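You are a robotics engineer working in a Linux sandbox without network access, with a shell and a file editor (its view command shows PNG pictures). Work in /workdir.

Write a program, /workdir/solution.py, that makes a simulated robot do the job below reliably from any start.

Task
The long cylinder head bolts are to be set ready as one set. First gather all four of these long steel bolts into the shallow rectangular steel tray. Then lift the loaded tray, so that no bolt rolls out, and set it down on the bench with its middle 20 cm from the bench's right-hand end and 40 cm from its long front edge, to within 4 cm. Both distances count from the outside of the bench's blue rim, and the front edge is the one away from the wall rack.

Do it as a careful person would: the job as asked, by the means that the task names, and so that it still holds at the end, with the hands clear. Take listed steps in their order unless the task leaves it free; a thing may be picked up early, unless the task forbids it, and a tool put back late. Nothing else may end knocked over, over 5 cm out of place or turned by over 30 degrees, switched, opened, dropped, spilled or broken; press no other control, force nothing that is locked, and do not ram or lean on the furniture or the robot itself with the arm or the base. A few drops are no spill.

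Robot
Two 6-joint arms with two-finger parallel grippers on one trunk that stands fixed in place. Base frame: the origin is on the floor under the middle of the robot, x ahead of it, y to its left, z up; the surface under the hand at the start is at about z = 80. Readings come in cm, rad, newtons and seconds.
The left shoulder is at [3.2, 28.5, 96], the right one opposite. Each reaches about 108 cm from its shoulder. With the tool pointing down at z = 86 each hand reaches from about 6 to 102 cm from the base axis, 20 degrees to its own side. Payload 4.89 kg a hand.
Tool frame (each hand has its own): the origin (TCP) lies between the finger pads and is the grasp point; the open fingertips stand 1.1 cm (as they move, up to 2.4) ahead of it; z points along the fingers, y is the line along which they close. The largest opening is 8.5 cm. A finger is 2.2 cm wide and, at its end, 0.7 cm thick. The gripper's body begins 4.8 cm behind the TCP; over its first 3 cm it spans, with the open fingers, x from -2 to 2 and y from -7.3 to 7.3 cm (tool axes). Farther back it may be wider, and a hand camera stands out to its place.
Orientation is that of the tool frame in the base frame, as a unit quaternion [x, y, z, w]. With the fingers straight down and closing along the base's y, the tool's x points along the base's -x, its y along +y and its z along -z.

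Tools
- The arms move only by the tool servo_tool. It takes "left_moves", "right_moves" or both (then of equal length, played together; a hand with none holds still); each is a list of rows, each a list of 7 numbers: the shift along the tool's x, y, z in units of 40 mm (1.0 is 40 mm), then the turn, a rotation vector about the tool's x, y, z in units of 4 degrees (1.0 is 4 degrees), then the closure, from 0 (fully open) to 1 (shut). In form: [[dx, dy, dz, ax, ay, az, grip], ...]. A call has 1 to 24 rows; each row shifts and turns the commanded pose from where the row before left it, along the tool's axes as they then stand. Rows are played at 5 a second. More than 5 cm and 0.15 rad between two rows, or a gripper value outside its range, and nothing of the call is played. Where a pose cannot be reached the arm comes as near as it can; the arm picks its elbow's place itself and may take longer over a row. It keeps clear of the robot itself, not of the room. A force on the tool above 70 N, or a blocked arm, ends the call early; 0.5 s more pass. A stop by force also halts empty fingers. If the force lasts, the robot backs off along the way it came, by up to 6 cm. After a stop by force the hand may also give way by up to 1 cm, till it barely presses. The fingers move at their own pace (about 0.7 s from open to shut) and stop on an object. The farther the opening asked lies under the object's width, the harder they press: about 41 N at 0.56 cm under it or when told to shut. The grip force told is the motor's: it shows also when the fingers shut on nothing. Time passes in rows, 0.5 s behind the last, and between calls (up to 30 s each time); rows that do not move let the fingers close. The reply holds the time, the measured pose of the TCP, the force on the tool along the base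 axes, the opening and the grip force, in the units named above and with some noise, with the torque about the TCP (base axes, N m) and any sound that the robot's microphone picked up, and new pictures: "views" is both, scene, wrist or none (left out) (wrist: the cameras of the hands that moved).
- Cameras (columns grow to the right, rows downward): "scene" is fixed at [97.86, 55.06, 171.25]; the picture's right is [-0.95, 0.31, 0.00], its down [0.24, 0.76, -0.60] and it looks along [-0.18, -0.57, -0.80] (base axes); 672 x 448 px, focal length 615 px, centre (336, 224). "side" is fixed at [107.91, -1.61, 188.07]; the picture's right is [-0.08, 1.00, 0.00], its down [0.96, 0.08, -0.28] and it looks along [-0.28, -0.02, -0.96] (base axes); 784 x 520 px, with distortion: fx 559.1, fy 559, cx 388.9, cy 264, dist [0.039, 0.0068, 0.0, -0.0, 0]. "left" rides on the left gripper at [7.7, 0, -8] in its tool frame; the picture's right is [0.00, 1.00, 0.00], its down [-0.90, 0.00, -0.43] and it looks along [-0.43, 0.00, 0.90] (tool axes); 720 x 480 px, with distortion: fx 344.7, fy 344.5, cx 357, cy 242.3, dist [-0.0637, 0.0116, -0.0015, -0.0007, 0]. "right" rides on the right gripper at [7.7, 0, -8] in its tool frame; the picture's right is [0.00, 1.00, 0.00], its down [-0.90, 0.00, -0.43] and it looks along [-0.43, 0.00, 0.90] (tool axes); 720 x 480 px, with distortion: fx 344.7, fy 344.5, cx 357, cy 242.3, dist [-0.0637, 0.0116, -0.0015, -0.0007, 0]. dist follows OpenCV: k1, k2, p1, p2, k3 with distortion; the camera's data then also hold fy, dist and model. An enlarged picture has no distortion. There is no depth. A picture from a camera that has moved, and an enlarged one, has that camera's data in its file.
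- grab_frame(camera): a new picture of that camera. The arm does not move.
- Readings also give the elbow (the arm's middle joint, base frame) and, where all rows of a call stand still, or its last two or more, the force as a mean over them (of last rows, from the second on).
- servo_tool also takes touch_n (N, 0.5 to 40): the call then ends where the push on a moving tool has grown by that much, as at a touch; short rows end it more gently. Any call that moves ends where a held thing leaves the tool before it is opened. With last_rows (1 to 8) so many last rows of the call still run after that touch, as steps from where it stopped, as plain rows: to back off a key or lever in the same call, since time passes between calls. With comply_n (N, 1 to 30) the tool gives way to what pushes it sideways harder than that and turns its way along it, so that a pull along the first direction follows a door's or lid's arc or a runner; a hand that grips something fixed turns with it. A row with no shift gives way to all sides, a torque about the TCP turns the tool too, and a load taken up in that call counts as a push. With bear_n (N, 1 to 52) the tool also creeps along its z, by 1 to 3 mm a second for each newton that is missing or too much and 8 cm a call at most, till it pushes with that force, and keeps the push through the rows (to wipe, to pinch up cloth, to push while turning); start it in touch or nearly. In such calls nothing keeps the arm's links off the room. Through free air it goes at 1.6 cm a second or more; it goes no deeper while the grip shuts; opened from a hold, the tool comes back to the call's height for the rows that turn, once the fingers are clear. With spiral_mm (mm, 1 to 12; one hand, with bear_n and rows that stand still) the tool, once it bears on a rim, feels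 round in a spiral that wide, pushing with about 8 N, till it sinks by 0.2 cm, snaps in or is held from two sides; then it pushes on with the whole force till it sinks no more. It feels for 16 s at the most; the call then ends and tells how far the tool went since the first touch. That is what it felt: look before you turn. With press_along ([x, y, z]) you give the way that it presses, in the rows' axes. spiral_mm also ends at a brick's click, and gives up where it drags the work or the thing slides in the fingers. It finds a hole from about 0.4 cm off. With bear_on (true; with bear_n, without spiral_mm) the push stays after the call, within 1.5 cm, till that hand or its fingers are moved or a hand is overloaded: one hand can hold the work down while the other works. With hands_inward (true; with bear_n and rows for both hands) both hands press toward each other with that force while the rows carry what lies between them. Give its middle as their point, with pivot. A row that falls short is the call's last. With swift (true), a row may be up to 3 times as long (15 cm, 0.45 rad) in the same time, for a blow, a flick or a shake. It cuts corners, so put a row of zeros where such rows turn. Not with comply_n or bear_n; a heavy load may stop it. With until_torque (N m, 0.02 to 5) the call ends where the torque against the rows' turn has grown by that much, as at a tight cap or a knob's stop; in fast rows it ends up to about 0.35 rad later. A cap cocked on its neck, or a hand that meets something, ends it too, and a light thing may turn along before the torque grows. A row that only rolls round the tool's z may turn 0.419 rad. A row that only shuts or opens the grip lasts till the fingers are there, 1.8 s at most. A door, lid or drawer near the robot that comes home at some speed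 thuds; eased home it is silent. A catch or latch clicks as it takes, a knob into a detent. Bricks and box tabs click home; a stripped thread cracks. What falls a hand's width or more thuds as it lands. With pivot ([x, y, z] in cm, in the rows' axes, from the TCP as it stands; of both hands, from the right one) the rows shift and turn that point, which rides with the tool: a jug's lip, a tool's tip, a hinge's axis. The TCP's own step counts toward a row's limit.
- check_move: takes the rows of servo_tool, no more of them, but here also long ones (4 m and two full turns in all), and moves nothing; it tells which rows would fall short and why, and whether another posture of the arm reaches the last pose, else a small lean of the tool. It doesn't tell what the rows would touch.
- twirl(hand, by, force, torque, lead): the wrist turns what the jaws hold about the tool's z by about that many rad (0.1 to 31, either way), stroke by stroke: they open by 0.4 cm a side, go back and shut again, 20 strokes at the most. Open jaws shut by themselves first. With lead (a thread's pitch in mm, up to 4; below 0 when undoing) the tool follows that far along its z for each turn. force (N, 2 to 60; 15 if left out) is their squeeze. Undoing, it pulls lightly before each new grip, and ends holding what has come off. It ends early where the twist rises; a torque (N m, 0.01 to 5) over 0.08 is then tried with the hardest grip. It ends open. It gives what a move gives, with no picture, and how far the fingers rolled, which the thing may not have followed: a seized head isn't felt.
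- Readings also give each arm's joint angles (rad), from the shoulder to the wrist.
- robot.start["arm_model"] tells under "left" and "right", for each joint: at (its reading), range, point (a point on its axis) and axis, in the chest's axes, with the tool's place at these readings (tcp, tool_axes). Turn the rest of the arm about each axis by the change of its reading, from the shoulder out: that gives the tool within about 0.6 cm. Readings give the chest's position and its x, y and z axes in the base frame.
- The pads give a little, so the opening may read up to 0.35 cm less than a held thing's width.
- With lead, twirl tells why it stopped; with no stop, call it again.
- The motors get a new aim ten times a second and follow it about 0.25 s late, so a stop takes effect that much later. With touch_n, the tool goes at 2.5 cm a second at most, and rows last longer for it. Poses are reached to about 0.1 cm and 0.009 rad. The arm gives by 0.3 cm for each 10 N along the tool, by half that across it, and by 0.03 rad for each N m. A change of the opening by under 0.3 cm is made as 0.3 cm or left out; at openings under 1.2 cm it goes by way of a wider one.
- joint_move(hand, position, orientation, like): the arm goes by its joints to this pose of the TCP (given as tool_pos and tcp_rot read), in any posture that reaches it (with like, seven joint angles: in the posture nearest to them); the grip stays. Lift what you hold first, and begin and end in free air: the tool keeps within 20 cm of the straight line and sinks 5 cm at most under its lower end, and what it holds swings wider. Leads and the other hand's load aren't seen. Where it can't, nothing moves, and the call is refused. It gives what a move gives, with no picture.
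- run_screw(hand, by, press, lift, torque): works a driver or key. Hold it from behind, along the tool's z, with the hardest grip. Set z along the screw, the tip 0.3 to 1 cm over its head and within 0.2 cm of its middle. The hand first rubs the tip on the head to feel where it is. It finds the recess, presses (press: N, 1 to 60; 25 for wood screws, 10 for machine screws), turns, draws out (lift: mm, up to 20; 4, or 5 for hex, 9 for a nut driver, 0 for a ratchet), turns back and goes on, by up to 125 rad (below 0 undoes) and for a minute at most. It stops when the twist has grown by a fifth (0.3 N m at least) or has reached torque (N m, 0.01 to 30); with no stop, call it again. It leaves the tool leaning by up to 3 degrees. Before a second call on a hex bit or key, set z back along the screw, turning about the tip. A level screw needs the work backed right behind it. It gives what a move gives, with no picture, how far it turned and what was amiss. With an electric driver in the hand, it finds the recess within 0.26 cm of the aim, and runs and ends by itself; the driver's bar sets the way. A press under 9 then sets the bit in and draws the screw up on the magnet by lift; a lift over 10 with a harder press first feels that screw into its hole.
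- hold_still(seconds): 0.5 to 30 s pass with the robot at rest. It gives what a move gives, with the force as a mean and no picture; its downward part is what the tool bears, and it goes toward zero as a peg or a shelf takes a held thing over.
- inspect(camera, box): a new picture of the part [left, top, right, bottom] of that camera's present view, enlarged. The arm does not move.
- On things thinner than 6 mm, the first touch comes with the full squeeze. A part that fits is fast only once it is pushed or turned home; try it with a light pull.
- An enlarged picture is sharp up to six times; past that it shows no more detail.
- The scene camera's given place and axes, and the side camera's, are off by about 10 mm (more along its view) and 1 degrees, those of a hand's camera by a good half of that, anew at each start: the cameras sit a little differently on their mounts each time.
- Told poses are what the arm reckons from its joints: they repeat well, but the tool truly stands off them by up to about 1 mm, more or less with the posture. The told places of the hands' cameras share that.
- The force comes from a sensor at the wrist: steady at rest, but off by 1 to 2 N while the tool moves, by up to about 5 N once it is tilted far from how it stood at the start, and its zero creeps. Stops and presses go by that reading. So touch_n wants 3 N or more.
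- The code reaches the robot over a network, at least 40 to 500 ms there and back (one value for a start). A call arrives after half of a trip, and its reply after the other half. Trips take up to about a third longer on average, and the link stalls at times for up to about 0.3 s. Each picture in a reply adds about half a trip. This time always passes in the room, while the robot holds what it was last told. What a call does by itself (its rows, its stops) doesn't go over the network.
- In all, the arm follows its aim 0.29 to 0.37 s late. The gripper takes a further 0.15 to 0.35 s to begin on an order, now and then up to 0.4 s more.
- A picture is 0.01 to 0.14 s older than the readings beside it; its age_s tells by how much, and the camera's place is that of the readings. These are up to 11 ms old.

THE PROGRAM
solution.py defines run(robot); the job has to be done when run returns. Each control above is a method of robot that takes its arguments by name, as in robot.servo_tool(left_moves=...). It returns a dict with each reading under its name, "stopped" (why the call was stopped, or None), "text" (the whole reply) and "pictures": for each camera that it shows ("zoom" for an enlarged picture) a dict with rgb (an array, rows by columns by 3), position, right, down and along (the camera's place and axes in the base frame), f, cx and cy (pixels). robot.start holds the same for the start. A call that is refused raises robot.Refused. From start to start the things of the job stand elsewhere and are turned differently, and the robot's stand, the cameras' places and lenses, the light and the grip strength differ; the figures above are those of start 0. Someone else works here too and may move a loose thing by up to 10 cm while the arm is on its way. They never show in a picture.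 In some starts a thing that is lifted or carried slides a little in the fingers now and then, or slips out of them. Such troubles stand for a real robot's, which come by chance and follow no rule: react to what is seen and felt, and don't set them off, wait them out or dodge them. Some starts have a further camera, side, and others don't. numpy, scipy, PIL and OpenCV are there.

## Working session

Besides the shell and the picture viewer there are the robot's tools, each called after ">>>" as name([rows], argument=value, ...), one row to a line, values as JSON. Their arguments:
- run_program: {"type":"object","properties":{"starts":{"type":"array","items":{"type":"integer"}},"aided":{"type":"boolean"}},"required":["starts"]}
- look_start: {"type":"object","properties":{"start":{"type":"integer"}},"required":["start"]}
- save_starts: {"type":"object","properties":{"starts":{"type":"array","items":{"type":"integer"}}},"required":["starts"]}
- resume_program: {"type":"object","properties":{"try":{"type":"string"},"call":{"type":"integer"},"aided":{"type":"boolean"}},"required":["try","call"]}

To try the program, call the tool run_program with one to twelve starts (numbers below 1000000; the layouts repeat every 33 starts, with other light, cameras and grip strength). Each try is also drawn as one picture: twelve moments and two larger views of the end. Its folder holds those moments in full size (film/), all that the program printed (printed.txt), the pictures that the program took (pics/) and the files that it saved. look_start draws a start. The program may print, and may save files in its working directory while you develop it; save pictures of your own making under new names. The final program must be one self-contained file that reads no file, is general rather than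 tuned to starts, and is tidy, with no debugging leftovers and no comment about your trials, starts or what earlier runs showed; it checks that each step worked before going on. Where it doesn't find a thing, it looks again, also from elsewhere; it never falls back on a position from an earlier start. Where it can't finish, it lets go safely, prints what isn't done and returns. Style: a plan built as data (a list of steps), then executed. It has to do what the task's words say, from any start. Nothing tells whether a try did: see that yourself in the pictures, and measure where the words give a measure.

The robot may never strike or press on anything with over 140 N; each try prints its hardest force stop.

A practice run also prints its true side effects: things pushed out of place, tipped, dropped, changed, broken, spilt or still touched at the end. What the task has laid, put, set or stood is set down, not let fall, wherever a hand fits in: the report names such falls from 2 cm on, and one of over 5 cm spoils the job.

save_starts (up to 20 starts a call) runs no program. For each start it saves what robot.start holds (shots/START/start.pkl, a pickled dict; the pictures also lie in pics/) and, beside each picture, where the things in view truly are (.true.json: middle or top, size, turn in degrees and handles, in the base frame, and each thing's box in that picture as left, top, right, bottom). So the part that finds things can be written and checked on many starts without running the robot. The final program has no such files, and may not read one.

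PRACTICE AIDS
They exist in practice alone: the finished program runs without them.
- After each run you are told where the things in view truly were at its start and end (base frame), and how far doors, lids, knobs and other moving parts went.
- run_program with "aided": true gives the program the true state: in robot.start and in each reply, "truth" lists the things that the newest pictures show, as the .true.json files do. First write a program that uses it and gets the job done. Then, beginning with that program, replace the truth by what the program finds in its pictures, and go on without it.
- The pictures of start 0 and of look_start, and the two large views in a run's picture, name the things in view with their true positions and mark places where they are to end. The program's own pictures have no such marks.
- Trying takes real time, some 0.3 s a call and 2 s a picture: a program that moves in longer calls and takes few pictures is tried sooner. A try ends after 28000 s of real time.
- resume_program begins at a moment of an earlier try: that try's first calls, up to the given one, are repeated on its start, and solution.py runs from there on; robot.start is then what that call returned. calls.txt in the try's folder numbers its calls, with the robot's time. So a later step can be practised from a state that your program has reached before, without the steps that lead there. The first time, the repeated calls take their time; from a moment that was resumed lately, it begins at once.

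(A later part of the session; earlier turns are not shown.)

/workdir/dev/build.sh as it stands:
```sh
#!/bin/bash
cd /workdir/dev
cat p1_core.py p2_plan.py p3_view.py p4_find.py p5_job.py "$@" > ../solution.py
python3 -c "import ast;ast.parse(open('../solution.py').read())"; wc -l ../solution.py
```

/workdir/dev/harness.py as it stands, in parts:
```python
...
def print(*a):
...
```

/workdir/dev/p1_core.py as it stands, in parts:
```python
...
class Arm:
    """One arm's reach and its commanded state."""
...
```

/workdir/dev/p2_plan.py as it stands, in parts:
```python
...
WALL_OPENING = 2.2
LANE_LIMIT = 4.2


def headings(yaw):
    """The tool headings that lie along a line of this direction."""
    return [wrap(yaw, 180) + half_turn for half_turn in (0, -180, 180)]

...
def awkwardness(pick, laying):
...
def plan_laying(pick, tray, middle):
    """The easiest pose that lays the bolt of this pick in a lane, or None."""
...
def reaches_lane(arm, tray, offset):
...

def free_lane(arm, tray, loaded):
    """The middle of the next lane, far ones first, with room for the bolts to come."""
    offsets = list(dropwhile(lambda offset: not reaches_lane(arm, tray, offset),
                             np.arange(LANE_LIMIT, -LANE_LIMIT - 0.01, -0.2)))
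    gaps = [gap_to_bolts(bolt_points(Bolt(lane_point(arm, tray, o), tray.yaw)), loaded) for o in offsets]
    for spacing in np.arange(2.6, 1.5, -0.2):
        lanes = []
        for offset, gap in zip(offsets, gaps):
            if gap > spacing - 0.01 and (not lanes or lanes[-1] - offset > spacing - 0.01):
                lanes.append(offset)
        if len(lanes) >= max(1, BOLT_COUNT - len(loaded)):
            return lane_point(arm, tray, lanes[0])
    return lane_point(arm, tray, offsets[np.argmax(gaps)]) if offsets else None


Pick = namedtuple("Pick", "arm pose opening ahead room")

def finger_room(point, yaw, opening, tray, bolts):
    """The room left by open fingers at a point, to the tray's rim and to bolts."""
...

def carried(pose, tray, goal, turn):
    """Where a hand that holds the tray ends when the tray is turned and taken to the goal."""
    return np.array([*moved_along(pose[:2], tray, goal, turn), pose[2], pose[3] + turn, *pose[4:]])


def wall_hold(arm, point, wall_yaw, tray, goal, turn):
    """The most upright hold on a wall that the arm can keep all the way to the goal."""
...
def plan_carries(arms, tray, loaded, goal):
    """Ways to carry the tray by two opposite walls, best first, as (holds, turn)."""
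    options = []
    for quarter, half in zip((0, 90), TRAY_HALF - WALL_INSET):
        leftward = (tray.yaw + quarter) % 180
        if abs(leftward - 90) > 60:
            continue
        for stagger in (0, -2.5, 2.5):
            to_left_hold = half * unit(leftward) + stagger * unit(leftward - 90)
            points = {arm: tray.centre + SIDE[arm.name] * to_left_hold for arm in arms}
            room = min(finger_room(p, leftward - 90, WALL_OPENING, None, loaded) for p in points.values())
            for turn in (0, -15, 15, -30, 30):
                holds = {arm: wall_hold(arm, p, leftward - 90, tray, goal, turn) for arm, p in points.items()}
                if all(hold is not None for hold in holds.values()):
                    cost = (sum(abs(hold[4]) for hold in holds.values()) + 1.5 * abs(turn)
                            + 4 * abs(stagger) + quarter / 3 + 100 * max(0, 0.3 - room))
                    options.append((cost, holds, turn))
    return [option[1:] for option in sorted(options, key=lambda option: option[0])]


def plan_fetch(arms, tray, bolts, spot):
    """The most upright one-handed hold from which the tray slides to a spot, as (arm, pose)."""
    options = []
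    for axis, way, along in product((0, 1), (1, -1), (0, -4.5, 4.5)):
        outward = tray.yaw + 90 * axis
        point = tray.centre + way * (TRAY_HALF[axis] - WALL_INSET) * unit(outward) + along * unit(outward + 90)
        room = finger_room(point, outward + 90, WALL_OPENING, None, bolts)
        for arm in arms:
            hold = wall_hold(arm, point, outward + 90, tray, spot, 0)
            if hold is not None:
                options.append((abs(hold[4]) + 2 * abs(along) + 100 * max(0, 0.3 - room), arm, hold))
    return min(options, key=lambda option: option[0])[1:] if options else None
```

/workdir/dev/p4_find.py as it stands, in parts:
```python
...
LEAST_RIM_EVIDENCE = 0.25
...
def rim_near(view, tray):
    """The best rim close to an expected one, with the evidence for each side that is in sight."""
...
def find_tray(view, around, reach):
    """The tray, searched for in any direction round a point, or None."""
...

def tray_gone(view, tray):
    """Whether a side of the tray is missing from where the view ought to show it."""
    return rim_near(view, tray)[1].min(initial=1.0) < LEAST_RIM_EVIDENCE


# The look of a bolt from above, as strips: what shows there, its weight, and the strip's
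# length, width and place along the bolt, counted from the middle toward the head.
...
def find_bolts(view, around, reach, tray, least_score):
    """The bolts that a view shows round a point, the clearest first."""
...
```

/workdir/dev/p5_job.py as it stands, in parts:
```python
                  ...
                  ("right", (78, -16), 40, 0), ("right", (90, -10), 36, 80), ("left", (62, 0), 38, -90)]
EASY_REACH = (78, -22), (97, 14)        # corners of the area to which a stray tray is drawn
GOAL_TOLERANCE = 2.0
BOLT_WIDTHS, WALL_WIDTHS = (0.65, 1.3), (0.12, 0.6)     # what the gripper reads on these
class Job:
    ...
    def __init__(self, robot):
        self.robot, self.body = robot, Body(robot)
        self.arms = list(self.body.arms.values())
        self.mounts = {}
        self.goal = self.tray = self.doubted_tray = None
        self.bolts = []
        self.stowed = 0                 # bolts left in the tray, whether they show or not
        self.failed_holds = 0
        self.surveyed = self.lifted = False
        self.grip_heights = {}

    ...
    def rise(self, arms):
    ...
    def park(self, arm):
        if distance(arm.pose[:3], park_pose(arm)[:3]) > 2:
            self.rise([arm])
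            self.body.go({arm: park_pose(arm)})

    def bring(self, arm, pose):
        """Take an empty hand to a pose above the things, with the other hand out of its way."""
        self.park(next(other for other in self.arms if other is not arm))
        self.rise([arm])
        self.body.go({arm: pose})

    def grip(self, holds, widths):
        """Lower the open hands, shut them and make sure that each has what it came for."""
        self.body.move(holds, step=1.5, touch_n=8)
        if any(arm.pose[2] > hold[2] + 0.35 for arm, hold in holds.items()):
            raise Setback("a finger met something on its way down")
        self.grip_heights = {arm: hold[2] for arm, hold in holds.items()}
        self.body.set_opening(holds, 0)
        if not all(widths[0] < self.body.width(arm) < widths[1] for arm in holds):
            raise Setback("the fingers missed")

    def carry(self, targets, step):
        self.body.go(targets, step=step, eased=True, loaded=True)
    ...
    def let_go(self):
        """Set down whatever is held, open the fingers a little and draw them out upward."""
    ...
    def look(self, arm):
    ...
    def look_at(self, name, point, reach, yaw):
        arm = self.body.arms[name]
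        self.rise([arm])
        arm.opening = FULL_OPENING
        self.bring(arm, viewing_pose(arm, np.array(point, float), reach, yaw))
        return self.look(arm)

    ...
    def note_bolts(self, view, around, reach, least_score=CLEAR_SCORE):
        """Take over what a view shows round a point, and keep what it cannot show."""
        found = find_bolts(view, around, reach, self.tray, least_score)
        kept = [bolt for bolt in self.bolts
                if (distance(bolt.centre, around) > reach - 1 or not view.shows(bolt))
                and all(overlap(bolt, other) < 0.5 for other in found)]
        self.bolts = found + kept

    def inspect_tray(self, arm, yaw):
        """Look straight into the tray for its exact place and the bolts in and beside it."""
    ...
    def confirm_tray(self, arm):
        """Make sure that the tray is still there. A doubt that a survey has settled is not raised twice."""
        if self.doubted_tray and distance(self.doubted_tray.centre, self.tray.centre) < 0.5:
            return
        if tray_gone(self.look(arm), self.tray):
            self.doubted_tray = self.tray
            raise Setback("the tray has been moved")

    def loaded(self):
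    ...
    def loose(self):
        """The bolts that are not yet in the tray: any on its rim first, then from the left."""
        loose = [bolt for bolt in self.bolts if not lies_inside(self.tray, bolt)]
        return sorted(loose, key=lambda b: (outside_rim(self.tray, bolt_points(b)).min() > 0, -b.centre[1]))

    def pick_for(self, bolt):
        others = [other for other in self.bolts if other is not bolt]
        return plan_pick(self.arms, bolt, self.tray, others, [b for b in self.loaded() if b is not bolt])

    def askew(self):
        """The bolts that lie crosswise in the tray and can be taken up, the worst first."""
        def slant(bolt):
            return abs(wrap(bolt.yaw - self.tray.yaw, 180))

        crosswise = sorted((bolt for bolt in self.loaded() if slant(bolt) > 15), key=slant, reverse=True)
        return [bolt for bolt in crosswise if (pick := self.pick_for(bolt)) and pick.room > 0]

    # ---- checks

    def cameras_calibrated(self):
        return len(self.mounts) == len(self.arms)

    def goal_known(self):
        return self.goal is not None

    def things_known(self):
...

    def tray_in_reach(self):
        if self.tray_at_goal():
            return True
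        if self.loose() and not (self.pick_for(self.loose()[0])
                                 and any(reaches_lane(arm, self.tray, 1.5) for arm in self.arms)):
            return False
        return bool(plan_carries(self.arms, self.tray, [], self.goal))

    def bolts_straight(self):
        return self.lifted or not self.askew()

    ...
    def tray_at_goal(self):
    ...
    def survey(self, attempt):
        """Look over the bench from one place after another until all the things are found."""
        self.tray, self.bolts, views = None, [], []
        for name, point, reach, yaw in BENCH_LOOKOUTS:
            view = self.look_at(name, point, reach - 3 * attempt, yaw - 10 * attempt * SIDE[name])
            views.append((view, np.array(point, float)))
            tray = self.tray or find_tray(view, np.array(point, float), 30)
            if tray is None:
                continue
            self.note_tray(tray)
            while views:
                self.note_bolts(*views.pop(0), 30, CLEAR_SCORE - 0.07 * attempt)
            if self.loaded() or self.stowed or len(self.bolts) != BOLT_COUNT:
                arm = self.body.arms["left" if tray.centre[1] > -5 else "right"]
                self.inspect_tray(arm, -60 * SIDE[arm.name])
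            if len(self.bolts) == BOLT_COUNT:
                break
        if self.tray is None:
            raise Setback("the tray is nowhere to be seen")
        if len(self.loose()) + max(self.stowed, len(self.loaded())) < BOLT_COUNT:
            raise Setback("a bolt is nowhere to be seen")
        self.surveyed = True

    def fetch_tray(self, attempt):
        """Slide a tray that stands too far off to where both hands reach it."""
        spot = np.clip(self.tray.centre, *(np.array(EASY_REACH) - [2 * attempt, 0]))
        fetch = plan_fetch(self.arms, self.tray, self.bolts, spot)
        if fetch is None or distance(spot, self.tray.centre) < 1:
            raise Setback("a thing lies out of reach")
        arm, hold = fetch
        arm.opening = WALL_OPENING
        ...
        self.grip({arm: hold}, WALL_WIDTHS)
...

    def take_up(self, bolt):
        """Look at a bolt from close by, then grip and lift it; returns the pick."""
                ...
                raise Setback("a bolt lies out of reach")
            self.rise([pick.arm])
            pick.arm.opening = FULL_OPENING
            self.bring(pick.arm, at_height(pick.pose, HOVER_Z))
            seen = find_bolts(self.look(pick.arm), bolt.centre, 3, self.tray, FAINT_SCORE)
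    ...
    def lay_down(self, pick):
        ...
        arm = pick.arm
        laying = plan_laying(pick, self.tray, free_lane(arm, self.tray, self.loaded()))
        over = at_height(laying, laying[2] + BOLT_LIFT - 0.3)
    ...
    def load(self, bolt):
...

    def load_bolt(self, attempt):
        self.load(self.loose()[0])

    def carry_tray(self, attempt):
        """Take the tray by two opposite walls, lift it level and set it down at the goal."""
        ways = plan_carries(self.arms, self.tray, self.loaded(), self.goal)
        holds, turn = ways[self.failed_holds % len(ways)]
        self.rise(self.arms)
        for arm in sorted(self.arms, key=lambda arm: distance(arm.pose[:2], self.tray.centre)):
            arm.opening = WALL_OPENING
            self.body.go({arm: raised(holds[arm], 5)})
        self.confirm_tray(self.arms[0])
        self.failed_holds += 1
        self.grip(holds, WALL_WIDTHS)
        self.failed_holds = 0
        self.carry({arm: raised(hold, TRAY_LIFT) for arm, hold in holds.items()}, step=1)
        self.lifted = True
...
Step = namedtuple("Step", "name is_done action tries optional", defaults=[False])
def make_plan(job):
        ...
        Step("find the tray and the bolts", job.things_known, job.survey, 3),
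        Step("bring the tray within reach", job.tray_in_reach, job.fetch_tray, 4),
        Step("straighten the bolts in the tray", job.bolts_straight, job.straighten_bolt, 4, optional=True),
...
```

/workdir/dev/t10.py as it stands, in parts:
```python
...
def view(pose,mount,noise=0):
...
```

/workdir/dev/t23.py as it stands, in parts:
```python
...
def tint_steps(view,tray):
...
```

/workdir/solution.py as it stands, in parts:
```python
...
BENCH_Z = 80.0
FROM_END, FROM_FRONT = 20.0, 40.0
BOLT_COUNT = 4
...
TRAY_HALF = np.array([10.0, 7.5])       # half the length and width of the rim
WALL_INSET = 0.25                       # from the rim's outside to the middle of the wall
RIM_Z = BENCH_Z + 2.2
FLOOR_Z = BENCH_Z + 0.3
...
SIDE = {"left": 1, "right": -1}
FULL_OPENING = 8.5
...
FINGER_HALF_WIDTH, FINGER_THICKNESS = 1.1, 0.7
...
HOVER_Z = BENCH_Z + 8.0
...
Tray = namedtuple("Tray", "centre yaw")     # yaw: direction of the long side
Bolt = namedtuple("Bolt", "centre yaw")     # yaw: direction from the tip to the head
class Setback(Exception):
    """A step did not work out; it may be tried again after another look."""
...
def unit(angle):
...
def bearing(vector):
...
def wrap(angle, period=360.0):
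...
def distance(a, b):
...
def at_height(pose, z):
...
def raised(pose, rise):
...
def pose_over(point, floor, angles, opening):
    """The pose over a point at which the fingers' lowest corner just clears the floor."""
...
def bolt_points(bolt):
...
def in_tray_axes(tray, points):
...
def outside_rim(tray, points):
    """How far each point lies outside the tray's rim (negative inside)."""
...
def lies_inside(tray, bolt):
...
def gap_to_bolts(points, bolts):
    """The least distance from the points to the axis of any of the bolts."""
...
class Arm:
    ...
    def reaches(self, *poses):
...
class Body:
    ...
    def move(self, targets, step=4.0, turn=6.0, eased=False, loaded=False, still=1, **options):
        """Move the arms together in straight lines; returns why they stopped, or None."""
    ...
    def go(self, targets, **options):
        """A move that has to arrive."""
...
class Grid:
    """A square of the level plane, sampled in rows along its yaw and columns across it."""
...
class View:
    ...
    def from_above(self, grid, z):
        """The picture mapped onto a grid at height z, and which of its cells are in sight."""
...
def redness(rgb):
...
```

```bash
cd /workdir/dev; python3 - <<'E'
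import re
s=open('p2_plan.py').read()
a=s.index('Pick = namedtuple('); b=s.index('def carried(')
s=s[:a]+'''def finger_spots(point, yaw, pitch, opening):
    """Points that cover, from above, the open fingers up to the height of the rim."""
    reach, lean = opening / 2 + FINGER_THICKNESS, (RIM_Z - BENCH_Z) * np.tan(np.radians(pitch))
    along = np.linspace(-FINGER_HALF_WIDTH - max(lean, 0), FINGER_HALF_WIDTH - min(lean, 0), 3)
    return point + np.array(list(product(along, np.linspace(-reach, reach, 9)))) @ [unit(yaw), unit(yaw + 90)]


def room_to_wall(spots, tray):
    outside = outside_rim(tray, spots)
    return max(outside.min() - 0.05, -outside.max() - 0.8)


def room_to_bolts(spots, bolts):
    return gap_to_bolts(spots, bolts) - 0.7


def bolt_grips(bolt, tray, others, misses):
    """The places and openings at which the fingers fit round a bolt, as (point, opening, room)."""
    grips = []
    for along, opening in product(np.roll(GRIP_PLACES, -(misses % 4)), (4.6, 3.2, 2.2)):
        point = bolt.centre + along * unit(bolt.yaw)
        spots = finger_spots(point, bolt.yaw, 0, opening)
        if room_to_wall(spots, tray) > 0:
            grips.append((point, opening, min(0.4, room_to_wall(spots, tray), room_to_bolts(spots, others))))
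    return sorted(grips, key=lambda grip: -grip[2])


def plan_pick(arms, bolt, tray, others=(), loaded=(), misses=0):
    """The most upright grasp of a bolt from which the same hand can lay it in the tray, or None."""
    lanes = {arm: lane for arm in arms if (lane := free_lane(arm, tray, loaded)) is not None}
    for point, opening, room in bolt_grips(bolt, tray, others, misses):
        floor = FLOOR_Z if outside_rim(tray, point) < 0 else BENCH_Z
        options = []
        for arm, yaw, pitch in product(lanes, headings(bolt.yaw), (0, 10, -10, 20, -20, 25, -30, -45)):
            pose = pose_over(point, floor, (yaw, pitch, 0), opening)
            if (arm.reaches(pose, at_height(pose, HOVER_Z))
                    and room_to_wall(finger_spots(point, yaw, pitch, opening), tray) > 0):
                pick = Pick(arm, pose, opening, (bolt.centre - point) @ unit(yaw), room)
                laying = plan_laying(pick, tray, lanes[arm])
                if laying is not None:
                    options.append((awkwardness(pose, laying) + 20 * (arm.name == "right"), pick))
        if options:
            return min(options, key=lambda option: option[0])[1]
    return None


'''+s[b:]
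s=s.replace('''LANE_LIMIT = 4.2
''','''LANE_LIMIT = 4.2
GRIP_PLACES = (0.4, -0.6, 1.4, -1.6, 2.4, -2.6, 3.4, -3.6)      # from a bolt's middle toward its head
SLIDE_DIRECTIONS = (180, 225, 135, 270, 90, 315, 45, 0)         # toward the robot first

Pick = namedtuple("Pick", "arm pose opening ahead room")        # ahead: how far to the bolt's middle
''')
s=s.replace('''            room = min(finger_room(p, leftward - 90, WALL_OPENING, None, loaded) for p in points.values())
''','''            room = min(room_to_bolts(finger_spots(p, leftward - 90, 0, WALL_OPENING), loaded)
                       for p in points.values())
''')
a=s.index('def plan_fetch(')
s=s[:a]+'''def plan_nudge(arms, tray, bolt):
    """A sweep of shut fingers, just above the rim, that pushes the end of a bolt which
    leans on it into the tray, as (arm, first pose, last pose), or None."""
    points = bolt_points(bolt)[2:-2]
    end = points[outside_rim(tray, points).argmax()]
    place = in_tray_axes(tray, end)
    axis = np.argmax(np.abs(place) - TRAY_HALF)
    outward = np.sign(place[axis]) * unit(tray.yaw + 90 * axis)
    sweep = -(abs(place[axis]) - TRAY_HALF[axis] + 4.0) * outward
    for arm in arms if outside_rim(tray, bolt.centre) < 0 else []:
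        pose = wall_hold(arm, end + 3.0 * outward, bearing(outward) + 90, tray, tray.centre + sweep, 0)
        if pose is not None:
            first = raised(pose, RIM_Z - FLOOR_Z)
            return arm, first, first + [*sweep, 0, 0, 0, 0]
    return None


def workable(arms, tray, loose, goal):
    """Whether the hands can get the loose bolts into the tray and carry it off from there."""
    return (bool(plan_carries(arms, tray, [], goal))
            and (not loose or any(reaches_lane(arm, tray, 1.5) for arm in arms))
            and all(plan_pick(arms, bolt, tray) or plan_nudge(arms, tray, bolt) for bolt in loose))


def sliding_hold(arms, tray, bolts, spot):
    """The most upright one-handed hold from which the tray slides to a spot, as (arm, pose), or None."""
    options = []
    for axis, way, along in product((0, 1), (1, -1), (0, -3, 3)):
        outward = tray.yaw + 90 * axis
        point = tray.centre + way * (TRAY_HALF[axis] - WALL_INSET) * unit(outward) + along * unit(outward + 90)
        room = room_to_bolts(finger_spots(point, outward + 90, 0, WALL_OPENING), bolts)
        for arm in arms:
            hold = wall_hold(arm, point, outward + 90, tray, spot, 0)
            if hold is not None:
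                options.append((abs(hold[4]) + 2 * abs(along) + 100 * max(0, 0.3 - room), arm, hold))
    return min(options, key=lambda option: option[0])[1:] if options else None


def slide_spots(arms, tray, loose, goal):
    """The workable spots, nearest first, to which the tray slides without sweeping a bolt along."""
    riding = [bolt for bolt in loose if outside_rim(tray, bolt.centre) < 0]
    staying = [bolt for bolt in loose if outside_rim(tray, bolt.centre) >= 0]

    def slid(shift):
        return Tray(tray.centre + shift, tray.yaw), staying + [Bolt(b.centre + shift, b.yaw) for b in riding]

    def gaps(shift):
        return np.array([outside_rim(slid(shift)[0], bolt_points(bolt)).min() for bolt in staying])

    for length, way in product((4, 7, 10, 13), map(unit, SLIDE_DIRECTIONS)):
        if (all(np.all(gaps(part * way) > np.minimum(gaps(0) - 0.2, 1.5)) for part in range(1, length + 1))
                and all(workable(arms, *slid(part * way), goal) for part in (length - 2, length))):
            yield tray.centre + length * way
'''
open('p2_plan.py','w').write(s)

s=open('p4_find.py').read()
a=s.index('def tray_gone('); b=s.index('# The look of a bolt')
s=s[:a]+'''def tint_steps(view, tray):
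    """For each wall in sight, how much redder it is outside (the bench) than inside (steel)."""
    grid = Grid(tray.centre, 13, 0.15, tray.yaw)
    rgb, in_sight = view.from_above(grid, RIM_Z)
    tint, places = redness(rgb), in_tray_axes(tray, grid.points())
    for axis, way in product((0, 1), (1, -1)):
        beside = in_sight & (np.abs(places[..., 1 - axis]) < TRAY_HALF[1 - axis] - 1.2)
        outer, inner = (tint[beside & (np.abs(way * places[..., axis] - TRAY_HALF[axis] - offset) < 0.6)]
                        for offset in (1, -1))
        if min(len(outer), len(inner)) > 200:
            yield np.median(outer) - np.median(inner)


def tray_gone(view, tray, over_tray):
    """Whether a close view, from over the tray or from one of its walls, misses it at its place."""
    if rim_near(view, tray)[1].min(initial=1.0) < LEAST_RIM_EVIDENCE:
        return True
    if over_tray:
        found = find_tray(view, tray.centre, 11)
        return found is not None and distance(found.centre, tray.centre) > 1.0
    return any(step < 0.03 for step in tint_steps(view, tray))


'''+s[b:]
open('p4_find.py','w').write(s)

s=open('p5_job.py').read()
s=s.replace('''EASY_REACH = (78, -22), (97, 14)        # corners of the area to which a stray tray is drawn
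''','''WORK_RANGE = 112.0                      # what lies farther from the robot is not part of the job
''')
s=s.replace('''        self.failed_holds = 0
        self.surveyed =''','''        self.misses = 0                 # grips that have failed in a row
        self.surveyed =''')
s=s.replace('''        self.body.move(holds, step=1.5, touch_n=8)
''','''        self.misses += 1
        self.body.move(holds, step=1.5, touch_n=8)
''')
s=s.replace('''            raise Setback("the fingers missed")
''','''            raise Setback("the fingers missed")
        self.misses = 0
''')
s=s.replace('''        found = find_bolts(view, around, reach, self.tray, least_score)
''','''        corner = self.goal - [FROM_FRONT, FROM_END]
        found = [bolt for bolt in find_bolts(view, around, reach, self.tray, least_score)
                 if np.all(bolt.centre > corner + 1) and np.linalg.norm(bolt.centre) < WORK_RANGE]
''')
s=s.replace('''        if tray_gone(self.look(arm), self.tray):''','''        if tray_gone(self.look(arm), self.tray, over_tray=self.holds(arm)):''')
s=s.replace('''        loose = [bolt for bolt in self.bolts if not lies_inside(self.tray, bolt)]
        return sorted(loose, key=lambda b: (outside_rim(self.tray, bolt_points(b)).min() > 0, -b.centre[1]))
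''','''        if len(self.loaded()) >= BOLT_COUNT:
            return []
        loose = [bolt for bolt in self.bolts if not lies_inside(self.tray, bolt)]
        return sorted(loose, key=lambda b: (outside_rim(self.tray, bolt_points(b)).min() > 0, -b.centre[1]))
''')
s=s.replace('''        return plan_pick(self.arms, bolt, self.tray, others, [b for b in self.loaded() if b is not bolt])
''','''        loaded = [other for other in self.loaded() if other is not bolt]
        return plan_pick(self.arms, bolt, self.tray, others, loaded, self.misses)
''')
a=s.index('    def askew(self):'); b=s.index('    # ---- checks')
s=s[:a]+'''    def askew(self):
        """The bolts that lie crosswise in the tray or end at its rim, and can be taken up."""
        def slant(bolt):
            return abs(wrap(bolt.yaw - self.tray.yaw, 180))

        askew = [bolt for bolt in sorted(self.loaded(), key=slant, reverse=True)
                 if slant(bolt) > 15 or outside_rim(self.tray, bolt_points(bolt)).max() > -0.5]
        return [bolt for bolt in askew if (pick := self.pick_for(bolt)) and pick.room > 0]

'''+s[b:]
a=s.index('    def tray_in_reach(self):'); b=s.index('    def bolts_straight')
s=s[:a]+'''    def tray_workable(self):
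        loose = self.loose()
        return (self.tray_at_goal() and not loose) or workable(self.arms, self.tray, loose, self.goal)

'''+s[b:]
a=s.index('            if self.loaded() or self.stowed or len'); b=s.index('        if len(self.loose()) + max(')
s=s[:a]+'''            if len(self.bolts) >= BOLT_COUNT:
                break
        if self.tray is None:
            raise Setback("the tray is nowhere to be seen")
        self.stowed = max(self.stowed, len(self.loaded()))
        if self.stowed or len(self.bolts) != BOLT_COUNT:
            arm = self.body.arms["left" if self.tray.centre[1] > -5 else "right"]
            self.inspect_tray(arm, -60 * SIDE[arm.name])
'''+s[b:]
a=s.index('    def fetch_tray('); b=s.index('    def take_up(')
s=s[:a]+'''    def slide_tray(self, attempt):
        """Slide the tray a little, when it stands too far off or too close to a bolt."""
        for spot in slide_spots(self.arms, self.tray, self.loose(), self.goal):
            if sliding := sliding_hold(self.arms, self.tray, self.bolts, spot):
                break
        else:
            return
        arm, hold = sliding
        self.bring(arm, at_height(hold, HOVER_Z), WALL_OPENING)
        self.grip({arm: hold}, WALL_WIDTHS)
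        self.carry({arm: carried(hold, self.tray, spot, 0)}, step=1)
        self.let_go()
        self.surveyed = False

'''+s[b:]
s=s.replace('''    def bring(self, arm, pose):
        """Take an empty hand to a pose above the things, with the other hand out of its way."""
        self.park(next(other for other in self.arms if other is not arm))
        self.rise([arm])
''','''    def bring(self, arm, pose, opening=FULL_OPENING):
        """Take an empty hand to a pose above the things, with the other hand out of its way."""
        self.rise([arm])
        self.park(next(other for other in self.arms if other is not arm))
        arm.opening = opening
''')
s=s.replace('''        self.rise([arm])
        arm.opening = FULL_OPENING
        self.bring(arm, viewing_pose''','''        self.bring(arm, viewing_pose''')
s=s.replace('''            self.rise([pick.arm])
            pick.arm.opening = FULL_OPENING
''','')
s=s.replace('''    def load_bolt(self, attempt):
        self.load(self.loose()[0])
''','''    def load_bolt(self, attempt):
        """Load the next bolt. One that leans on the rim and cannot be gripped is nudged off it."""
        loose = self.loose()
        bolt = loose[attempt // 4 % len(loose)]
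        nudge = plan_nudge(self.arms, self.tray, bolt)
        if nudge and (self.misses > 1 or self.pick_for(bolt) is None):
            arm, first, last = nudge
            self.bring(arm, at_height(first, HOVER_Z), opening=0)
            self.body.go({arm: first}, step=1.5, touch_n=6)
            self.body.move({arm: last}, step=0.5, touch_n=8)
            self.misses = 0
            self.inspect_tray(arm, last[3])
        else:
            self.load(bolt)
''')
s=s.replace('''        holds, turn = ways[self.failed_holds % len(ways)]
''','''        if not ways:
            raise Setback("the tray stands out of reach")
        holds, turn = ways[self.misses % len(ways)]
''')
s=s.replace('''        self.failed_holds += 1
        self.grip(holds, WALL_WIDTHS)
        self.failed_holds = 0
''','''        self.grip(holds, WALL_WIDTHS)
''')
s=s.replace('''Step("bring the tray within reach", job.tray_in_reach, job.fetch_tray, 4),''','''Step("make room to work at the tray", job.tray_workable, job.slide_tray, 4, optional=True),''')
open('p5_job.py','w').write(s)
E
sed -i 's/fetch_tray/slide_tray/' harness.py; ./build.sh; python3 -m pyflakes ../solution.py 2>/dev/null; grep -n "finger_room\|failed_holds\|EASY_REACH\|plan_fetch" p*.py
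```

```text
1225 ../solution.py
```

```bash
cd /workdir/dev; python3 - <<'E'
s=open('p2_plan.py').read()
s=s.replace('''    points = bolt_points(bolt)[2:-2]
''','''    if outside_rim(tray, bolt.centre) >= 0:
        return None
    points = bolt_points(bolt)[2:-2]
''').replace("    for arm in arms if outside_rim(tray, bolt.centre) < 0 else []:","    for arm in arms:")
open('p2_plan.py','w').write(s)
E
cat > t24.py <<'E'
from data import *
import collections
from multiprocessing import Pool
cv2.setNumThreads(1)
start=load('/workdir/shots/0/start.pkl'); arms=[Arm(start,n) for n in SIDE]
L=[(Tray(*t),[Bolt(*b) for b in B],g) for t,B,g in load('layouts.pkl')]
def feasible(tray,B,goal):
    B=list(B); ins=[]
    if not plan_carries(arms,tray,[],goal): return 'carry'
    while B:
        b=B.pop(0); pk=plan_pick(arms,b,tray,B+ins,ins)
        if pk is None:
            if plan_nudge(arms,tray,b): return 'nudge'
            return f'pick{len(ins)}'
        m=free_lane(pk.arm,tray,ins)
        if gap_to_bolts(bolt_points(Bolt(m,tray.yaw)),ins)<1.5: return f'tight{len(ins)}'
        ins.append(Bolt(m,tray.yaw))
    return 'ok'
def one(k):
    rng=np.random.default_rng(k)
    tray,B,goal=L[k%23]; B=list(B); d=rng.uniform(4,10)*unit(rng.uniform(0,360)); kind=['plain','tray','tray','tray','bolt','bolt','rim','rim','rim','rim'][k//23]
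    if kind=='tray':
        tray=Tray(tray.centre+d,tray.yaw+rng.uniform(-20,20))
        if min(outside_rim(tray,bolt_points(b)).min() for b in B)<.5: return None
    if kind=='bolt':
        i=rng.integers(4); B[i]=Bolt(B[i].centre+d,rng.uniform(-60,60))
        if outside_rim(tray,bolt_points(B[i])).min()<.5 or gap_to_bolts(bolt_points(B[i]),B[:i]+B[i+1:])<1.6: return None
    if kind=='rim':
        ax=rng.integers(2); o=unit(tray.yaw+90*ax+180*rng.integers(2))
        B[0]=Bolt(tray.centre+o*(TRAY_HALF[ax]+rng.uniform(-1.5,1.5))+rng.uniform(-3,3)*unit(bearing(o)+90),bearing(o)+90+rng.normal()*15)
        if lies_inside(tray,B[0]) or gap_to_bolts(bolt_points(B[0]),B[1:])<1.6: return None
    t0=time.process_time(); w=workable(arms,tray,B,goal); t1=time.process_time()-t0
    if w: return kind,'workable',feasible(tray,B,goal),t1,0
    t0=time.process_time()
    for spot in slide_spots(arms,tray,B,goal):
        if h:=sliding_hold(arms,tray,B,spot): break
    else:
        print(k,kind,'no slide',tray,B,feasible(tray,B,goal)); return kind,'noslide',feasible(tray,B,goal),t1,time.process_time()-t0
    t2=time.process_time()-t0
    B=[Bolt(b.centre+spot-tray.centre,b.yaw) if outside_rim(tray,b.centre)<0 else b for b in B]
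    return kind,f'slide {distance(spot,tray.centre):.0f} {bearing(spot-tray.centre):.0f}',feasible(Tray(spot,tray.yaw),B,goal),t1,t2
with Pool(2) as p: R=[r for r in p.map(one,range(230)) if r]
for k,v in sorted(collections.Counter(r[:3] for r in R).items()): print(k,v)
print('check time',np.percentile([r[3] for r in R],[50,90,100]),'slide time',np.percentile([r[4] for r in R if r[4]],[50,90,100]))
E
time python3 t24.py
```

```text
139 rim no slide Tray(centre=array([90.8, 10.4]), yaw=-85.0) [Bolt(centre=array([96.76341055, 13.63072775]), yaw=np.float64(110.22754714900461)), Bolt(centre=array([73.5,  4. ]), yaw=0.0), Bolt(centre=array([73.5, -6. ]), yaw=0.0), Bolt(centre=array([ 73.5, -16. ]), yaw=0.0)] pick0
141 rim no slide Tray(centre=array([90.4,  5.1]), yaw=-86.0) [Bolt(centre=array([96.91093538,  5.79379769]), yaw=np.float64(83.8299870041953)), Bolt(centre=array([73.5, -1. ]), yaw=0.0), Bolt(centre=array([ 73.5, -11. ]), yaw=0.0), Bolt(centre=array([ 73.5, -21. ]), yaw=0.0)] pick0
180 rim no slide Tray(centre=array([96.,  4.]), yaw=-90.0) [Bolt(centre=array([97.9334196 , 13.12336341]), yaw=np.float64(173.1436527864637)), Bolt(centre=array([78.5, -1. ]), yaw=0.0), Bolt(centre=array([ 78.5, -11. ]), yaw=0.0), Bolt(centre=array([ 78.5, -21. ]), yaw=0.0)] pick0
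185 rim no slide Tray(centre=array([90.8, 10.4]), yaw=-85.0) [Bolt(centre=array([98.01925346,  9.96340668]), yaw=np.float64(90.1355576027348)), Bolt(centre=array([73.5,  4. ]), yaw=0.0), Bolt(centre=array([73.5, -6. ]), yaw=0.0), Bolt(centre=array([ 73.5, -16. ]), yaw=0.0)] pick0
191 rim no slide Tray(centre=array([92.5, 10.9]), yaw=-9.0) [Bolt(centre=array([102.16368032,   9.92323637]), yaw=np.float64(64.62051877356434)), Bolt(centre=array([73.5,  4. ]), yaw=0.0), Bolt(centre=array([73.5, -6. ]), yaw=0.0), Bolt(centre=array([ 73.5, -16. ]), yaw=0.0)] pick0
192 rim no slide Tray(centre=array([97.3,  2.7]), yaw=-86.0) [Bolt(centre=array([100.68735764,  -5.86886993]), yaw=np.float64(10.642373866256273)), Bolt(centre=array([78.5, -1. ]), yaw=0.0), Bolt(centre=array([ 78.5, -11. ]), yaw=0.0), Bolt(centre=array([ 78.5, -21. ]), yaw=0.0)] pick0
194 rim no slide Tray(centre=array([84.6, 14.1]), yaw=-93.0) [Bolt(centre=array([92.02359048, 13.50234692]), yaw=np.float64(108.97556302771072)), Bolt(centre=array([68.5,  9. ]), yaw=0.0), Bolt(centre=array([68.5, -1. ]), yaw=0.0), Bolt(centre=array([ 68.5, -11. ]), yaw=0.0)] pick0
197 rim no slide Tray(centre=array([96.6,  3.1]), yaw=84.0) [Bolt(centre=array([104.15947017,   1.22821113]), yaw=np.float64(82.96175779062713)), Bolt(centre=array([78.5, -1. ]), yaw=0.0), Bolt(centre=array([ 78.5, -11. ]), yaw=0.0), Bolt(centre=array([ 78.5, -21. ]), yaw=0.0)] pick0
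198 rim no slide Tray(centre=array([97.7, 10.1]), yaw=-101.0) [Bolt(centre=array([105.59319408,  10.30875918]), yaw=np.float64(81.5813473677273)), Bolt(centre=array([78.5,  4. ]), yaw=0.0), Bolt(centre=array([78.5, -6. ]), yaw=0.0), Bolt(centre=array([ 78.5, -16. ]), yaw=0.0)] pick0
146 rim no slide Tray(centre=array([97.3,  2.7]), yaw=-86.0) [Bolt(centre=array([104.13184007,   5.61029125]), yaw=np.float64(87.37856965664524)), Bolt(centre=array([78.5, -1. ]), yaw=0.0), Bolt(centre=array([ 78.5, -11. ]), yaw=0.0), Bolt(centre=array([ 78.5, -21. ]), yaw=0.0)] pick0
149 rim no slide Tray(centre=array([92.7,  3.3]), yaw=-74.0) [Bolt(centre=array([100.66744736,   5.31915278]), yaw=np.float64(90.9908276362528)), Bolt(centre=array([73.5, -1. ]), yaw=0.0), Bolt(centre=array([ 73.5, -11. ]), yaw=0.0), Bolt(centre=array([ 73.5, -21. ]), yaw=0.0)] pick0
151 rim no slide Tray(centre=array([96.6,  3.1]), yaw=84.0) [Bolt(centre=array([104.60701053,   2.09180702]), yaw=np.float64(99.12225602671441)), Bolt(centre=array([78.5, -1. ]), yaw=0.0), Bolt(centre=array([ 78.5, -11. ]), yaw=0.0), Bolt(centre=array([ 78.5, -21. ]), yaw=0.0)] pick0
152 rim no slide Tray(centre=array([97.7, 10.1]), yaw=-101.0) [Bolt(centre=array([105.22403872,   8.89462341]), yaw=np.float64(85.22063400742478)), Bolt(centre=array([78.5,  4. ]), yaw=0.0), Bolt(centre=array([78.5, -6. ]), yaw=0.0), Bolt(centre=array([ 78.5, -16. ]), yaw=0.0)] pick0
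153 rim no slide Tray(centre=array([91., 14.]), yaw=-90.0) [Bolt(centre=array([99.56979123, 13.29294328]), yaw=np.float64(73.89588591075847)), Bolt(centre=array([73.5,  9. ]), yaw=0.0), Bolt(centre=array([73.5, -1. ]), yaw=0.0), Bolt(centre=array([ 73.5, -11. ]), yaw=0.0)] pick0
159 rim no slide Tray(centre=array([86.,  9.]), yaw=-90.0) [Bolt(centre=array([88.94132008, -0.36920752]), yaw=np.float64(1.8246255845049126)), Bolt(centre=array([68.5,  4. ]), yaw=0.0), Bolt(centre=array([68.5, -6. ]), yaw=0.0), Bolt(centre=array([ 68.5, -16. ]), yaw=0.0)] pick0
203 rim no slide Tray(centre=array([96.,  4.]), yaw=-90.0) [Bolt(centre=array([102.69293772,   2.90204197]), yaw=np.float64(123.79338580012177)), Bolt(centre=array([78.5, -1. ]), yaw=0.0), Bolt(centre=array([ 78.5, -11. ]), yaw=0.0), Bolt(centre=array([ 78.5, -21. ]), yaw=0.0)] pick0
204 rim no slide Tray(centre=array([91.,  4.]), yaw=-90.0) [Bolt(centre=array([93.93793414, 13.17406259]), yaw=np.float64(167.4125570138511)), Bolt(centre=array([73.5, -1. ]), yaw=0.0), Bolt(centre=array([ 73.5, -11. ]), yaw=0.0), Bolt(centre=array([ 73.5, -21. ]), yaw=0.0)] pick0
207 rim no slide Tray(centre=array([91.6,  8.1]), yaw=77.0) [Bolt(centre=array([99.54831059,  8.181273  ]), yaw=np.float64(88.06976924214307)), Bolt(centre=array([73.5,  4. ]), yaw=0.0), Bolt(centre=array([73.5, -6. ]), yaw=0.0), Bolt(centre=array([ 73.5, -16. ]), yaw=0.0)] pick0
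208 rim no slide Tray(centre=array([90.8, 10.4]), yaw=-85.0) [Bolt(centre=array([98.19103616, 13.61585139]), yaw=np.float64(86.39783652005298)), Bolt(centre=array([73.5,  4. ]), yaw=0.0), Bolt(centre=array([73.5, -6. ]), yaw=0.0), Bolt(centre=array([ 73.5, -16. ]), yaw=0.0)] pick0
210 rim no slide Tray(centre=array([90.4,  5.1]), yaw=-86.0) [Bolt(centre=array([98.43390328,  2.74801404]), yaw=np.float64(104.0561326678669)), Bolt(centre=array([73.5, -1. ]), yaw=0.0), Bolt(centre=array([ 73.5, -11. ]), yaw=0.0), Bolt(centre=array([ 73.5, -21. ]), yaw=0.0)] pick0
214 rim no slide Tray(centre=array([92.5, 10.9]), yaw=-9.0) [Bolt(centre=array([103.54140531,   8.95988285]), yaw=np.float64(91.41334982614158)), Bolt(centre=array([73.5,  4. ]), yaw=0.0), Bolt(centre=array([73.5, -6. ]), yaw=0.0), Bolt(centre=array([ 73.5, -16. ]), yaw=0.0)] pick0
216 rim no slide Tray(centre=array([97.8,  5.4]), yaw=-87.0) [Bolt(centre=array([99.35670289, -4.81993031]), yaw=np.float64(-19.429451169575284)), Bolt(centre=array([78.5, -1. ]), yaw=0.0), Bolt(centre=array([ 78.5, -11. ]), yaw=0.0), Bolt(centre=array([ 78.5, -21. ]), yaw=0.0)] pick0
227 rim no slide Tray(centre=array([91.,  4.]), yaw=-90.0) [Bolt(centre=array([98.1164613,  6.1168611]), yaw=np.float64(103.68395399481524)), Bolt(centre=array([73.5, -1. ]), yaw=0.0), Bolt(centre=array([ 73.5, -11. ]), yaw=0.0), Bolt(centre=array([ 73.5, -21. ]), yaw=0.0)] pick0
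('bolt', 'workable', 'ok') 22
('plain', 'workable', 'ok') 23
('rim', 'noslide', 'pick0') 23
('rim', 'slide 10 -90', 'ok') 1
('rim', 'slide 10 90', 'ok') 1
('rim', 'slide 4 -135', 'ok') 3
('rim', 'slide 4 -45', 'ok') 3
('rim', 'slide 4 -90', 'ok') 4
('rim', 'slide 4 0', 'ok') 1
('rim', 'slide 4 135', 'ok') 3
('rim', 'slide 4 180', 'nudge') 1
('rim', 'slide 4 180', 'ok') 2
('rim', 'slide 4 45', 'ok') 1
('rim', 'slide 4 90', 'ok') 7
('rim', 'workable', 'nudge') 20
('rim', 'workable', 'ok') 6
('tray', 'slide 4 180', 'ok') 3
('tray', 'slide 7 180', 'ok') 2
('tray', 'workable', 'ok') 35
('tray', 'workable', 'tight2') 1
('tray', 'workable', 'tight3') 1
check time [0.25504065 0.52517209 1.42195561] slide time [ 1.16438227  8.64937552 11.08418838]
real	2m22.029s
user	4m20.628s
sys	0m0.121s
```

```bash
cd /workdir/dev; python3 - <<'E'
s=open('p2_plan.py').read()
s=s.replace('''def free_lane(arm, tray, loaded):''','''def free_lane(arm, tray, others):''')
s=s.replace('''tray.yaw)), loaded) for o in offsets]
''','''tray.yaw)), others) for o in offsets]
    to_come = max(1, BOLT_COUNT - sum(lies_inside(tray, bolt) for bolt in others))
''')
s=s.replace("if len(lanes) >= max(1, BOLT_COUNT - len(loaded)):","if len(lanes) >= to_come:")
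s=s.replace("def plan_pick(arms, bolt, tray, others=(), loaded=(), misses=0):","def plan_pick(arms, bolt, tray, others=(), misses=0):")
s=s.replace("(lane := free_lane(arm, tray, loaded))","(lane := free_lane(arm, tray, others))")
s=s.replace('''    for arm in arms:
        pose = wall_hold(arm, end + 3.0 * outward, bearing(outward) + 90, tray, tray.centre + sweep, 0)
''','''    for arm, quarter in product(arms, (0, 90)):
        pose = wall_hold(arm, end + 3.5 * outward, bearing(outward) + quarter, tray, tray.centre + sweep, 0)
''').replace("TRAY_HALF[axis] + 4.0) * outward","TRAY_HALF[axis] + 4.5) * outward")
a=s.index('def slide_spots(')
s=s[:a]+'''def plan_slide(arms, tray, bolts, goal):
    """The shortest slide that makes the tray workable and sweeps no bolt along, as (arm, hold, spot), or None."""
    staying = [bolt for bolt in bolts if outside_rim(tray, bolt.centre) >= 0]
    riding = [bolt for bolt in bolts if outside_rim(tray, bolt.centre) < 0 and not lies_inside(tray, bolt)]

    def slid(shift):
        return Tray(tray.centre + shift, tray.yaw), staying + [Bolt(b.centre + shift, b.yaw) for b in riding]

    def gaps(shift):
        return np.array([outside_rim(slid(shift)[0], bolt_points(bolt)).min() for bolt in staying])

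    for length, way in product((4, 7, 10, 13), map(unit, SLIDE_DIRECTIONS)):
        spot = tray.centre + length * way
        if (all(np.all(gaps(part * way) > np.minimum(gaps(0) - 0.2, 1.5)) for part in range(1, length + 1))
                and all(workable(arms, *slid(part * way), goal) for part in (length - 2, length))
                and (hold := sliding_hold(arms, tray, bolts, spot))):
            return *hold, spot
    return None
'''
open('p2_plan.py','w').write(s)

s=open('p5_job.py').read()
s=s.replace('''        others = [other for other in self.bolts if other is not bolt]
        loaded = [other for other in self.loaded() if other is not bolt]
        return plan_pick(self.arms, bolt, self.tray, others, loaded, self.misses)
''','''        others = [other for other in self.bolts if other is not bolt]
        return plan_pick(self.arms, bolt, self.tray, others, self.misses)

    def useful_slide(self):
        """The slide that helps a tray which stands too far off or too close to a bolt, or None."""
        loose = self.loose()
        if (self.tray_at_goal() and not loose) or workable(self.arms, self.tray, loose, self.goal):
            return None
        return plan_slide(self.arms, self.tray, self.bolts, self.goal)
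''')
a=s.index('    def tray_workable(self):'); b=s.index('    def bolts_straight')
s=s[:a]+'''    def tray_well_placed(self):
        return self.useful_slide() is None

'''+s[b:]
a=s.index('    def slide_tray('); b=s.index('        self.bring(arm, at_height(hold, HOVER_Z), WALL_OPENING)')
s=s[:a]+'''    def slide_tray(self, attempt):
        arm, hold, spot = self.useful_slide()
'''+s[b:]
s=s.replace("free_lane(arm, self.tray, self.loaded())","free_lane(arm, self.tray, self.bolts)")
a=s.index('    def load_bolt('); b=s.index('    def carry_tray(')
s=s[:a]+'''    def nudge(self, arm, first, last):
        self.bring(arm, at_height(first, HOVER_Z), opening=0)
        self.body.go({arm: first}, step=1.5, touch_n=6)
        self.body.move({arm: last}, step=0.5, touch_n=8)
        self.misses = 0
        self.inspect_tray(arm, last[3])

    def load_bolt(self, attempt):
        """Load the next bolt within reach. One that leans on the rim and cannot be gripped is nudged off it."""
        loose = self.loose()
        first = self.misses // 3 % len(loose)
        for bolt in loose[first:] + loose[:first]:
            pick, nudge = self.pick_for(bolt), plan_nudge(self.arms, self.tray, bolt)
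            if nudge and (pick is None or self.misses > 1):
                return self.nudge(*nudge)
            if pick:
                return self.load(bolt)
        raise Setback("a bolt lies out of reach")

'''+s[b:]
s=s.replace("job.tray_workable, job.slide_tray","job.tray_well_placed, job.slide_tray")
open('p5_job.py','w').write(s)

s=open('t24.py').read()
a=s.index('def feasible'); b=s.index('def one')
s=s[:a]+'''def simulate(tray,B,goal):
    B=list(B); acts=[]
    for _ in range(12):
        loose=sorted([b for b in B if not lies_inside(tray,b)],key=lambda b:(outside_rim(tray,bolt_points(b)).min()>0,-b.centre[1]))
        if not workable(arms,tray,loose,goal) and (sl:=plan_slide(arms,tray,B,goal)):
            d=sl[2]-tray.centre; B=[Bolt(b.centre+d,b.yaw) if outside_rim(tray,b.centre)<0 else b for b in B]; tray=Tray(sl[2],tray.yaw); acts.append('slide'); continue
        if not loose: return ' '.join(acts+['ok' if plan_carries(arms,tray,B,goal) else 'NOCARRY'])
        for b in loose:
            O=[o for o in B if o is not b]; pk=plan_pick(arms,b,tray,O)
            if pk is None and (n:=plan_nudge(arms,tray,b)):
                acts.append('nudge'); c=in_tray_axes(tray,b.centre); along=abs(wrap(b.yaw-tray.yaw,180))<45
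                c=np.clip(c,*np.array([[-1,-1],[1,1]])*([2.5,6] if along else [8.5,.3])); B=O+[Bolt(tray.centre+c[0]*unit(tray.yaw)+c[1]*unit(tray.yaw+90),tray.yaw+(0 if along else 90))]; break
            if pk:
                m=Bolt(free_lane(pk.arm,tray,O),tray.yaw); acts.append('load' if gap_to_bolts(bolt_points(m),O)>1.5 else 'TIGHT'); B=O+[m]; break
        else: print(tray,B); return ' '.join(acts+['STUCK'])
    return 'LOOP'
'''+s[b:]
a=s.index('    t0=time.process_time(); w=')
s=s[:a]+'''    t0=time.process_time(); r=simulate(tray,B,goal); return kind,r,time.process_time()-t0
with Pool(2) as p: R=[r for r in p.map(one,range(23,230),4) if r]
for k,v in sorted(collections.Counter(r[:2] for r in R).items()): print(k,v)
print('time',np.percentile([r[2] for r in R],[50,90,100]))
'''
open('t24.py','w').write(s)
E
time python3 t24.py
```

```text
Tray(centre=array([96.6,  3.1]), yaw=84.0) [Bolt(centre=array([104.60701053,   2.09180702]), yaw=np.float64(99.12225602671441)), Bolt(centre=array([100.18027882,   2.72369753]), yaw=84.0), Bolt(centre=array([97.5945219 ,  2.99547154]), yaw=84.0), Bolt(centre=array([95.00876497,  3.26724554]), yaw=84.0)]
Tray(centre=array([97.7, 10.1]), yaw=-101.0) [Bolt(centre=array([105.22403872,   8.89462341]), yaw=np.float64(85.22063400742478)), Bolt(centre=array([101.82283417,   9.29860222]), yaw=-101.0), Bolt(centre=array([99.27060349,  9.79470561]), yaw=-101.0), Bolt(centre=array([96.71837282, 10.290809  ]), yaw=-101.0)]
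Tray(centre=array([91., 14.]), yaw=-90.0) [Bolt(centre=array([99.56979123, 13.29294328]), yaw=np.float64(73.89588591075847)), Bolt(centre=array([95.2, 14. ]), yaw=-90.0), Bolt(centre=array([92.6, 14. ]), yaw=-90.0), Bolt(centre=array([90., 14.]), yaw=-90.0)]
Tray(centre=array([96.6,  3.1]), yaw=84.0) [Bolt(centre=array([104.15947017,   1.22821113]), yaw=np.float64(82.96175779062713)), Bolt(centre=array([100.77699196,   2.66098045]), yaw=84.0), Bolt(centre=array([98.19123503,  2.93275446]), yaw=84.0), Bolt(centre=array([95.6054781 ,  3.20452846]), yaw=84.0)]
Tray(centre=array([97.7, 10.1]), yaw=-101.0) [Bolt(centre=array([105.59319408,  10.30875918]), yaw=np.float64(81.5813473677273)), Bolt(centre=array([101.82283417,   9.29860222]), yaw=-101.0), Bolt(centre=array([99.27060349,  9.79470561]), yaw=-101.0), Bolt(centre=array([96.71837282, 10.290809  ]), yaw=-101.0)]
Tray(centre=array([91.6,  8.1]), yaw=77.0) [Bolt(centre=array([99.54831059,  8.181273  ]), yaw=np.float64(88.06976924214307)), Bolt(centre=array([95.49748026,  7.20019578]), yaw=77.0), Bolt(centre=array([92.96411809,  7.78506852]), yaw=77.0), Bolt(centre=array([90.43075592,  8.36994127]), yaw=77.0)]
Tray(centre=array([90.8, 10.4]), yaw=-85.0) [Bolt(centre=array([98.19103616, 13.61585139]), yaw=np.float64(86.39783652005298)), Bolt(centre=array([94.78477879, 10.74862297]), yaw=-85.0), Bolt(centre=array([92.19467258, 10.52201804]), yaw=-85.0), Bolt(centre=array([89.60456636, 10.29541311]), yaw=-85.0)]
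Tray(centre=array([92.7,  3.3]), yaw=-74.0) [Bolt(centre=array([100.66744736,   5.31915278]), yaw=np.float64(90.9908276362528)), Bolt(centre=array([96.35279444,  4.34742195]), yaw=-74.0), Bolt(centre=array([93.85351404,  3.63076483]), yaw=-74.0), Bolt(centre=array([91.35423363,  2.9141077 ]), yaw=-74.0)]
Tray(centre=array([92.5, 10.9]), yaw=-9.0) [Bolt(centre=array([103.54140531,   8.95988285]), yaw=np.float64(91.41334982614158)), Bolt(centre=array([91.84297525,  6.75170897]), yaw=-9.0), Bolt(centre=array([92.24970486,  9.31969866]), yaw=-9.0), Bolt(centre=array([92.65643447, 11.88768834]), yaw=-9.0)]
('bolt', 'load load load load ok') 22
('rim', 'load load load STUCK') 9
('rim', 'load load load load ok') 6
('rim', 'load slide load load load ok') 2
('rim', 'load slide nudge load load ok') 2
('rim', 'nudge load load load ok') 27
('rim', 'slide load load load load ok') 26
('rim', 'slide nudge load load load ok') 4
('tray', 'load load TIGHT TIGHT ok') 1
('tray', 'load load load TIGHT ok') 1
('tray', 'load load load load ok') 35
('tray', 'slide load load load load ok') 5
time [ 1.49910281  6.53569576 16.78227393]
real	3m23.215s
user	6m41.914s
sys	0m0.112s
```

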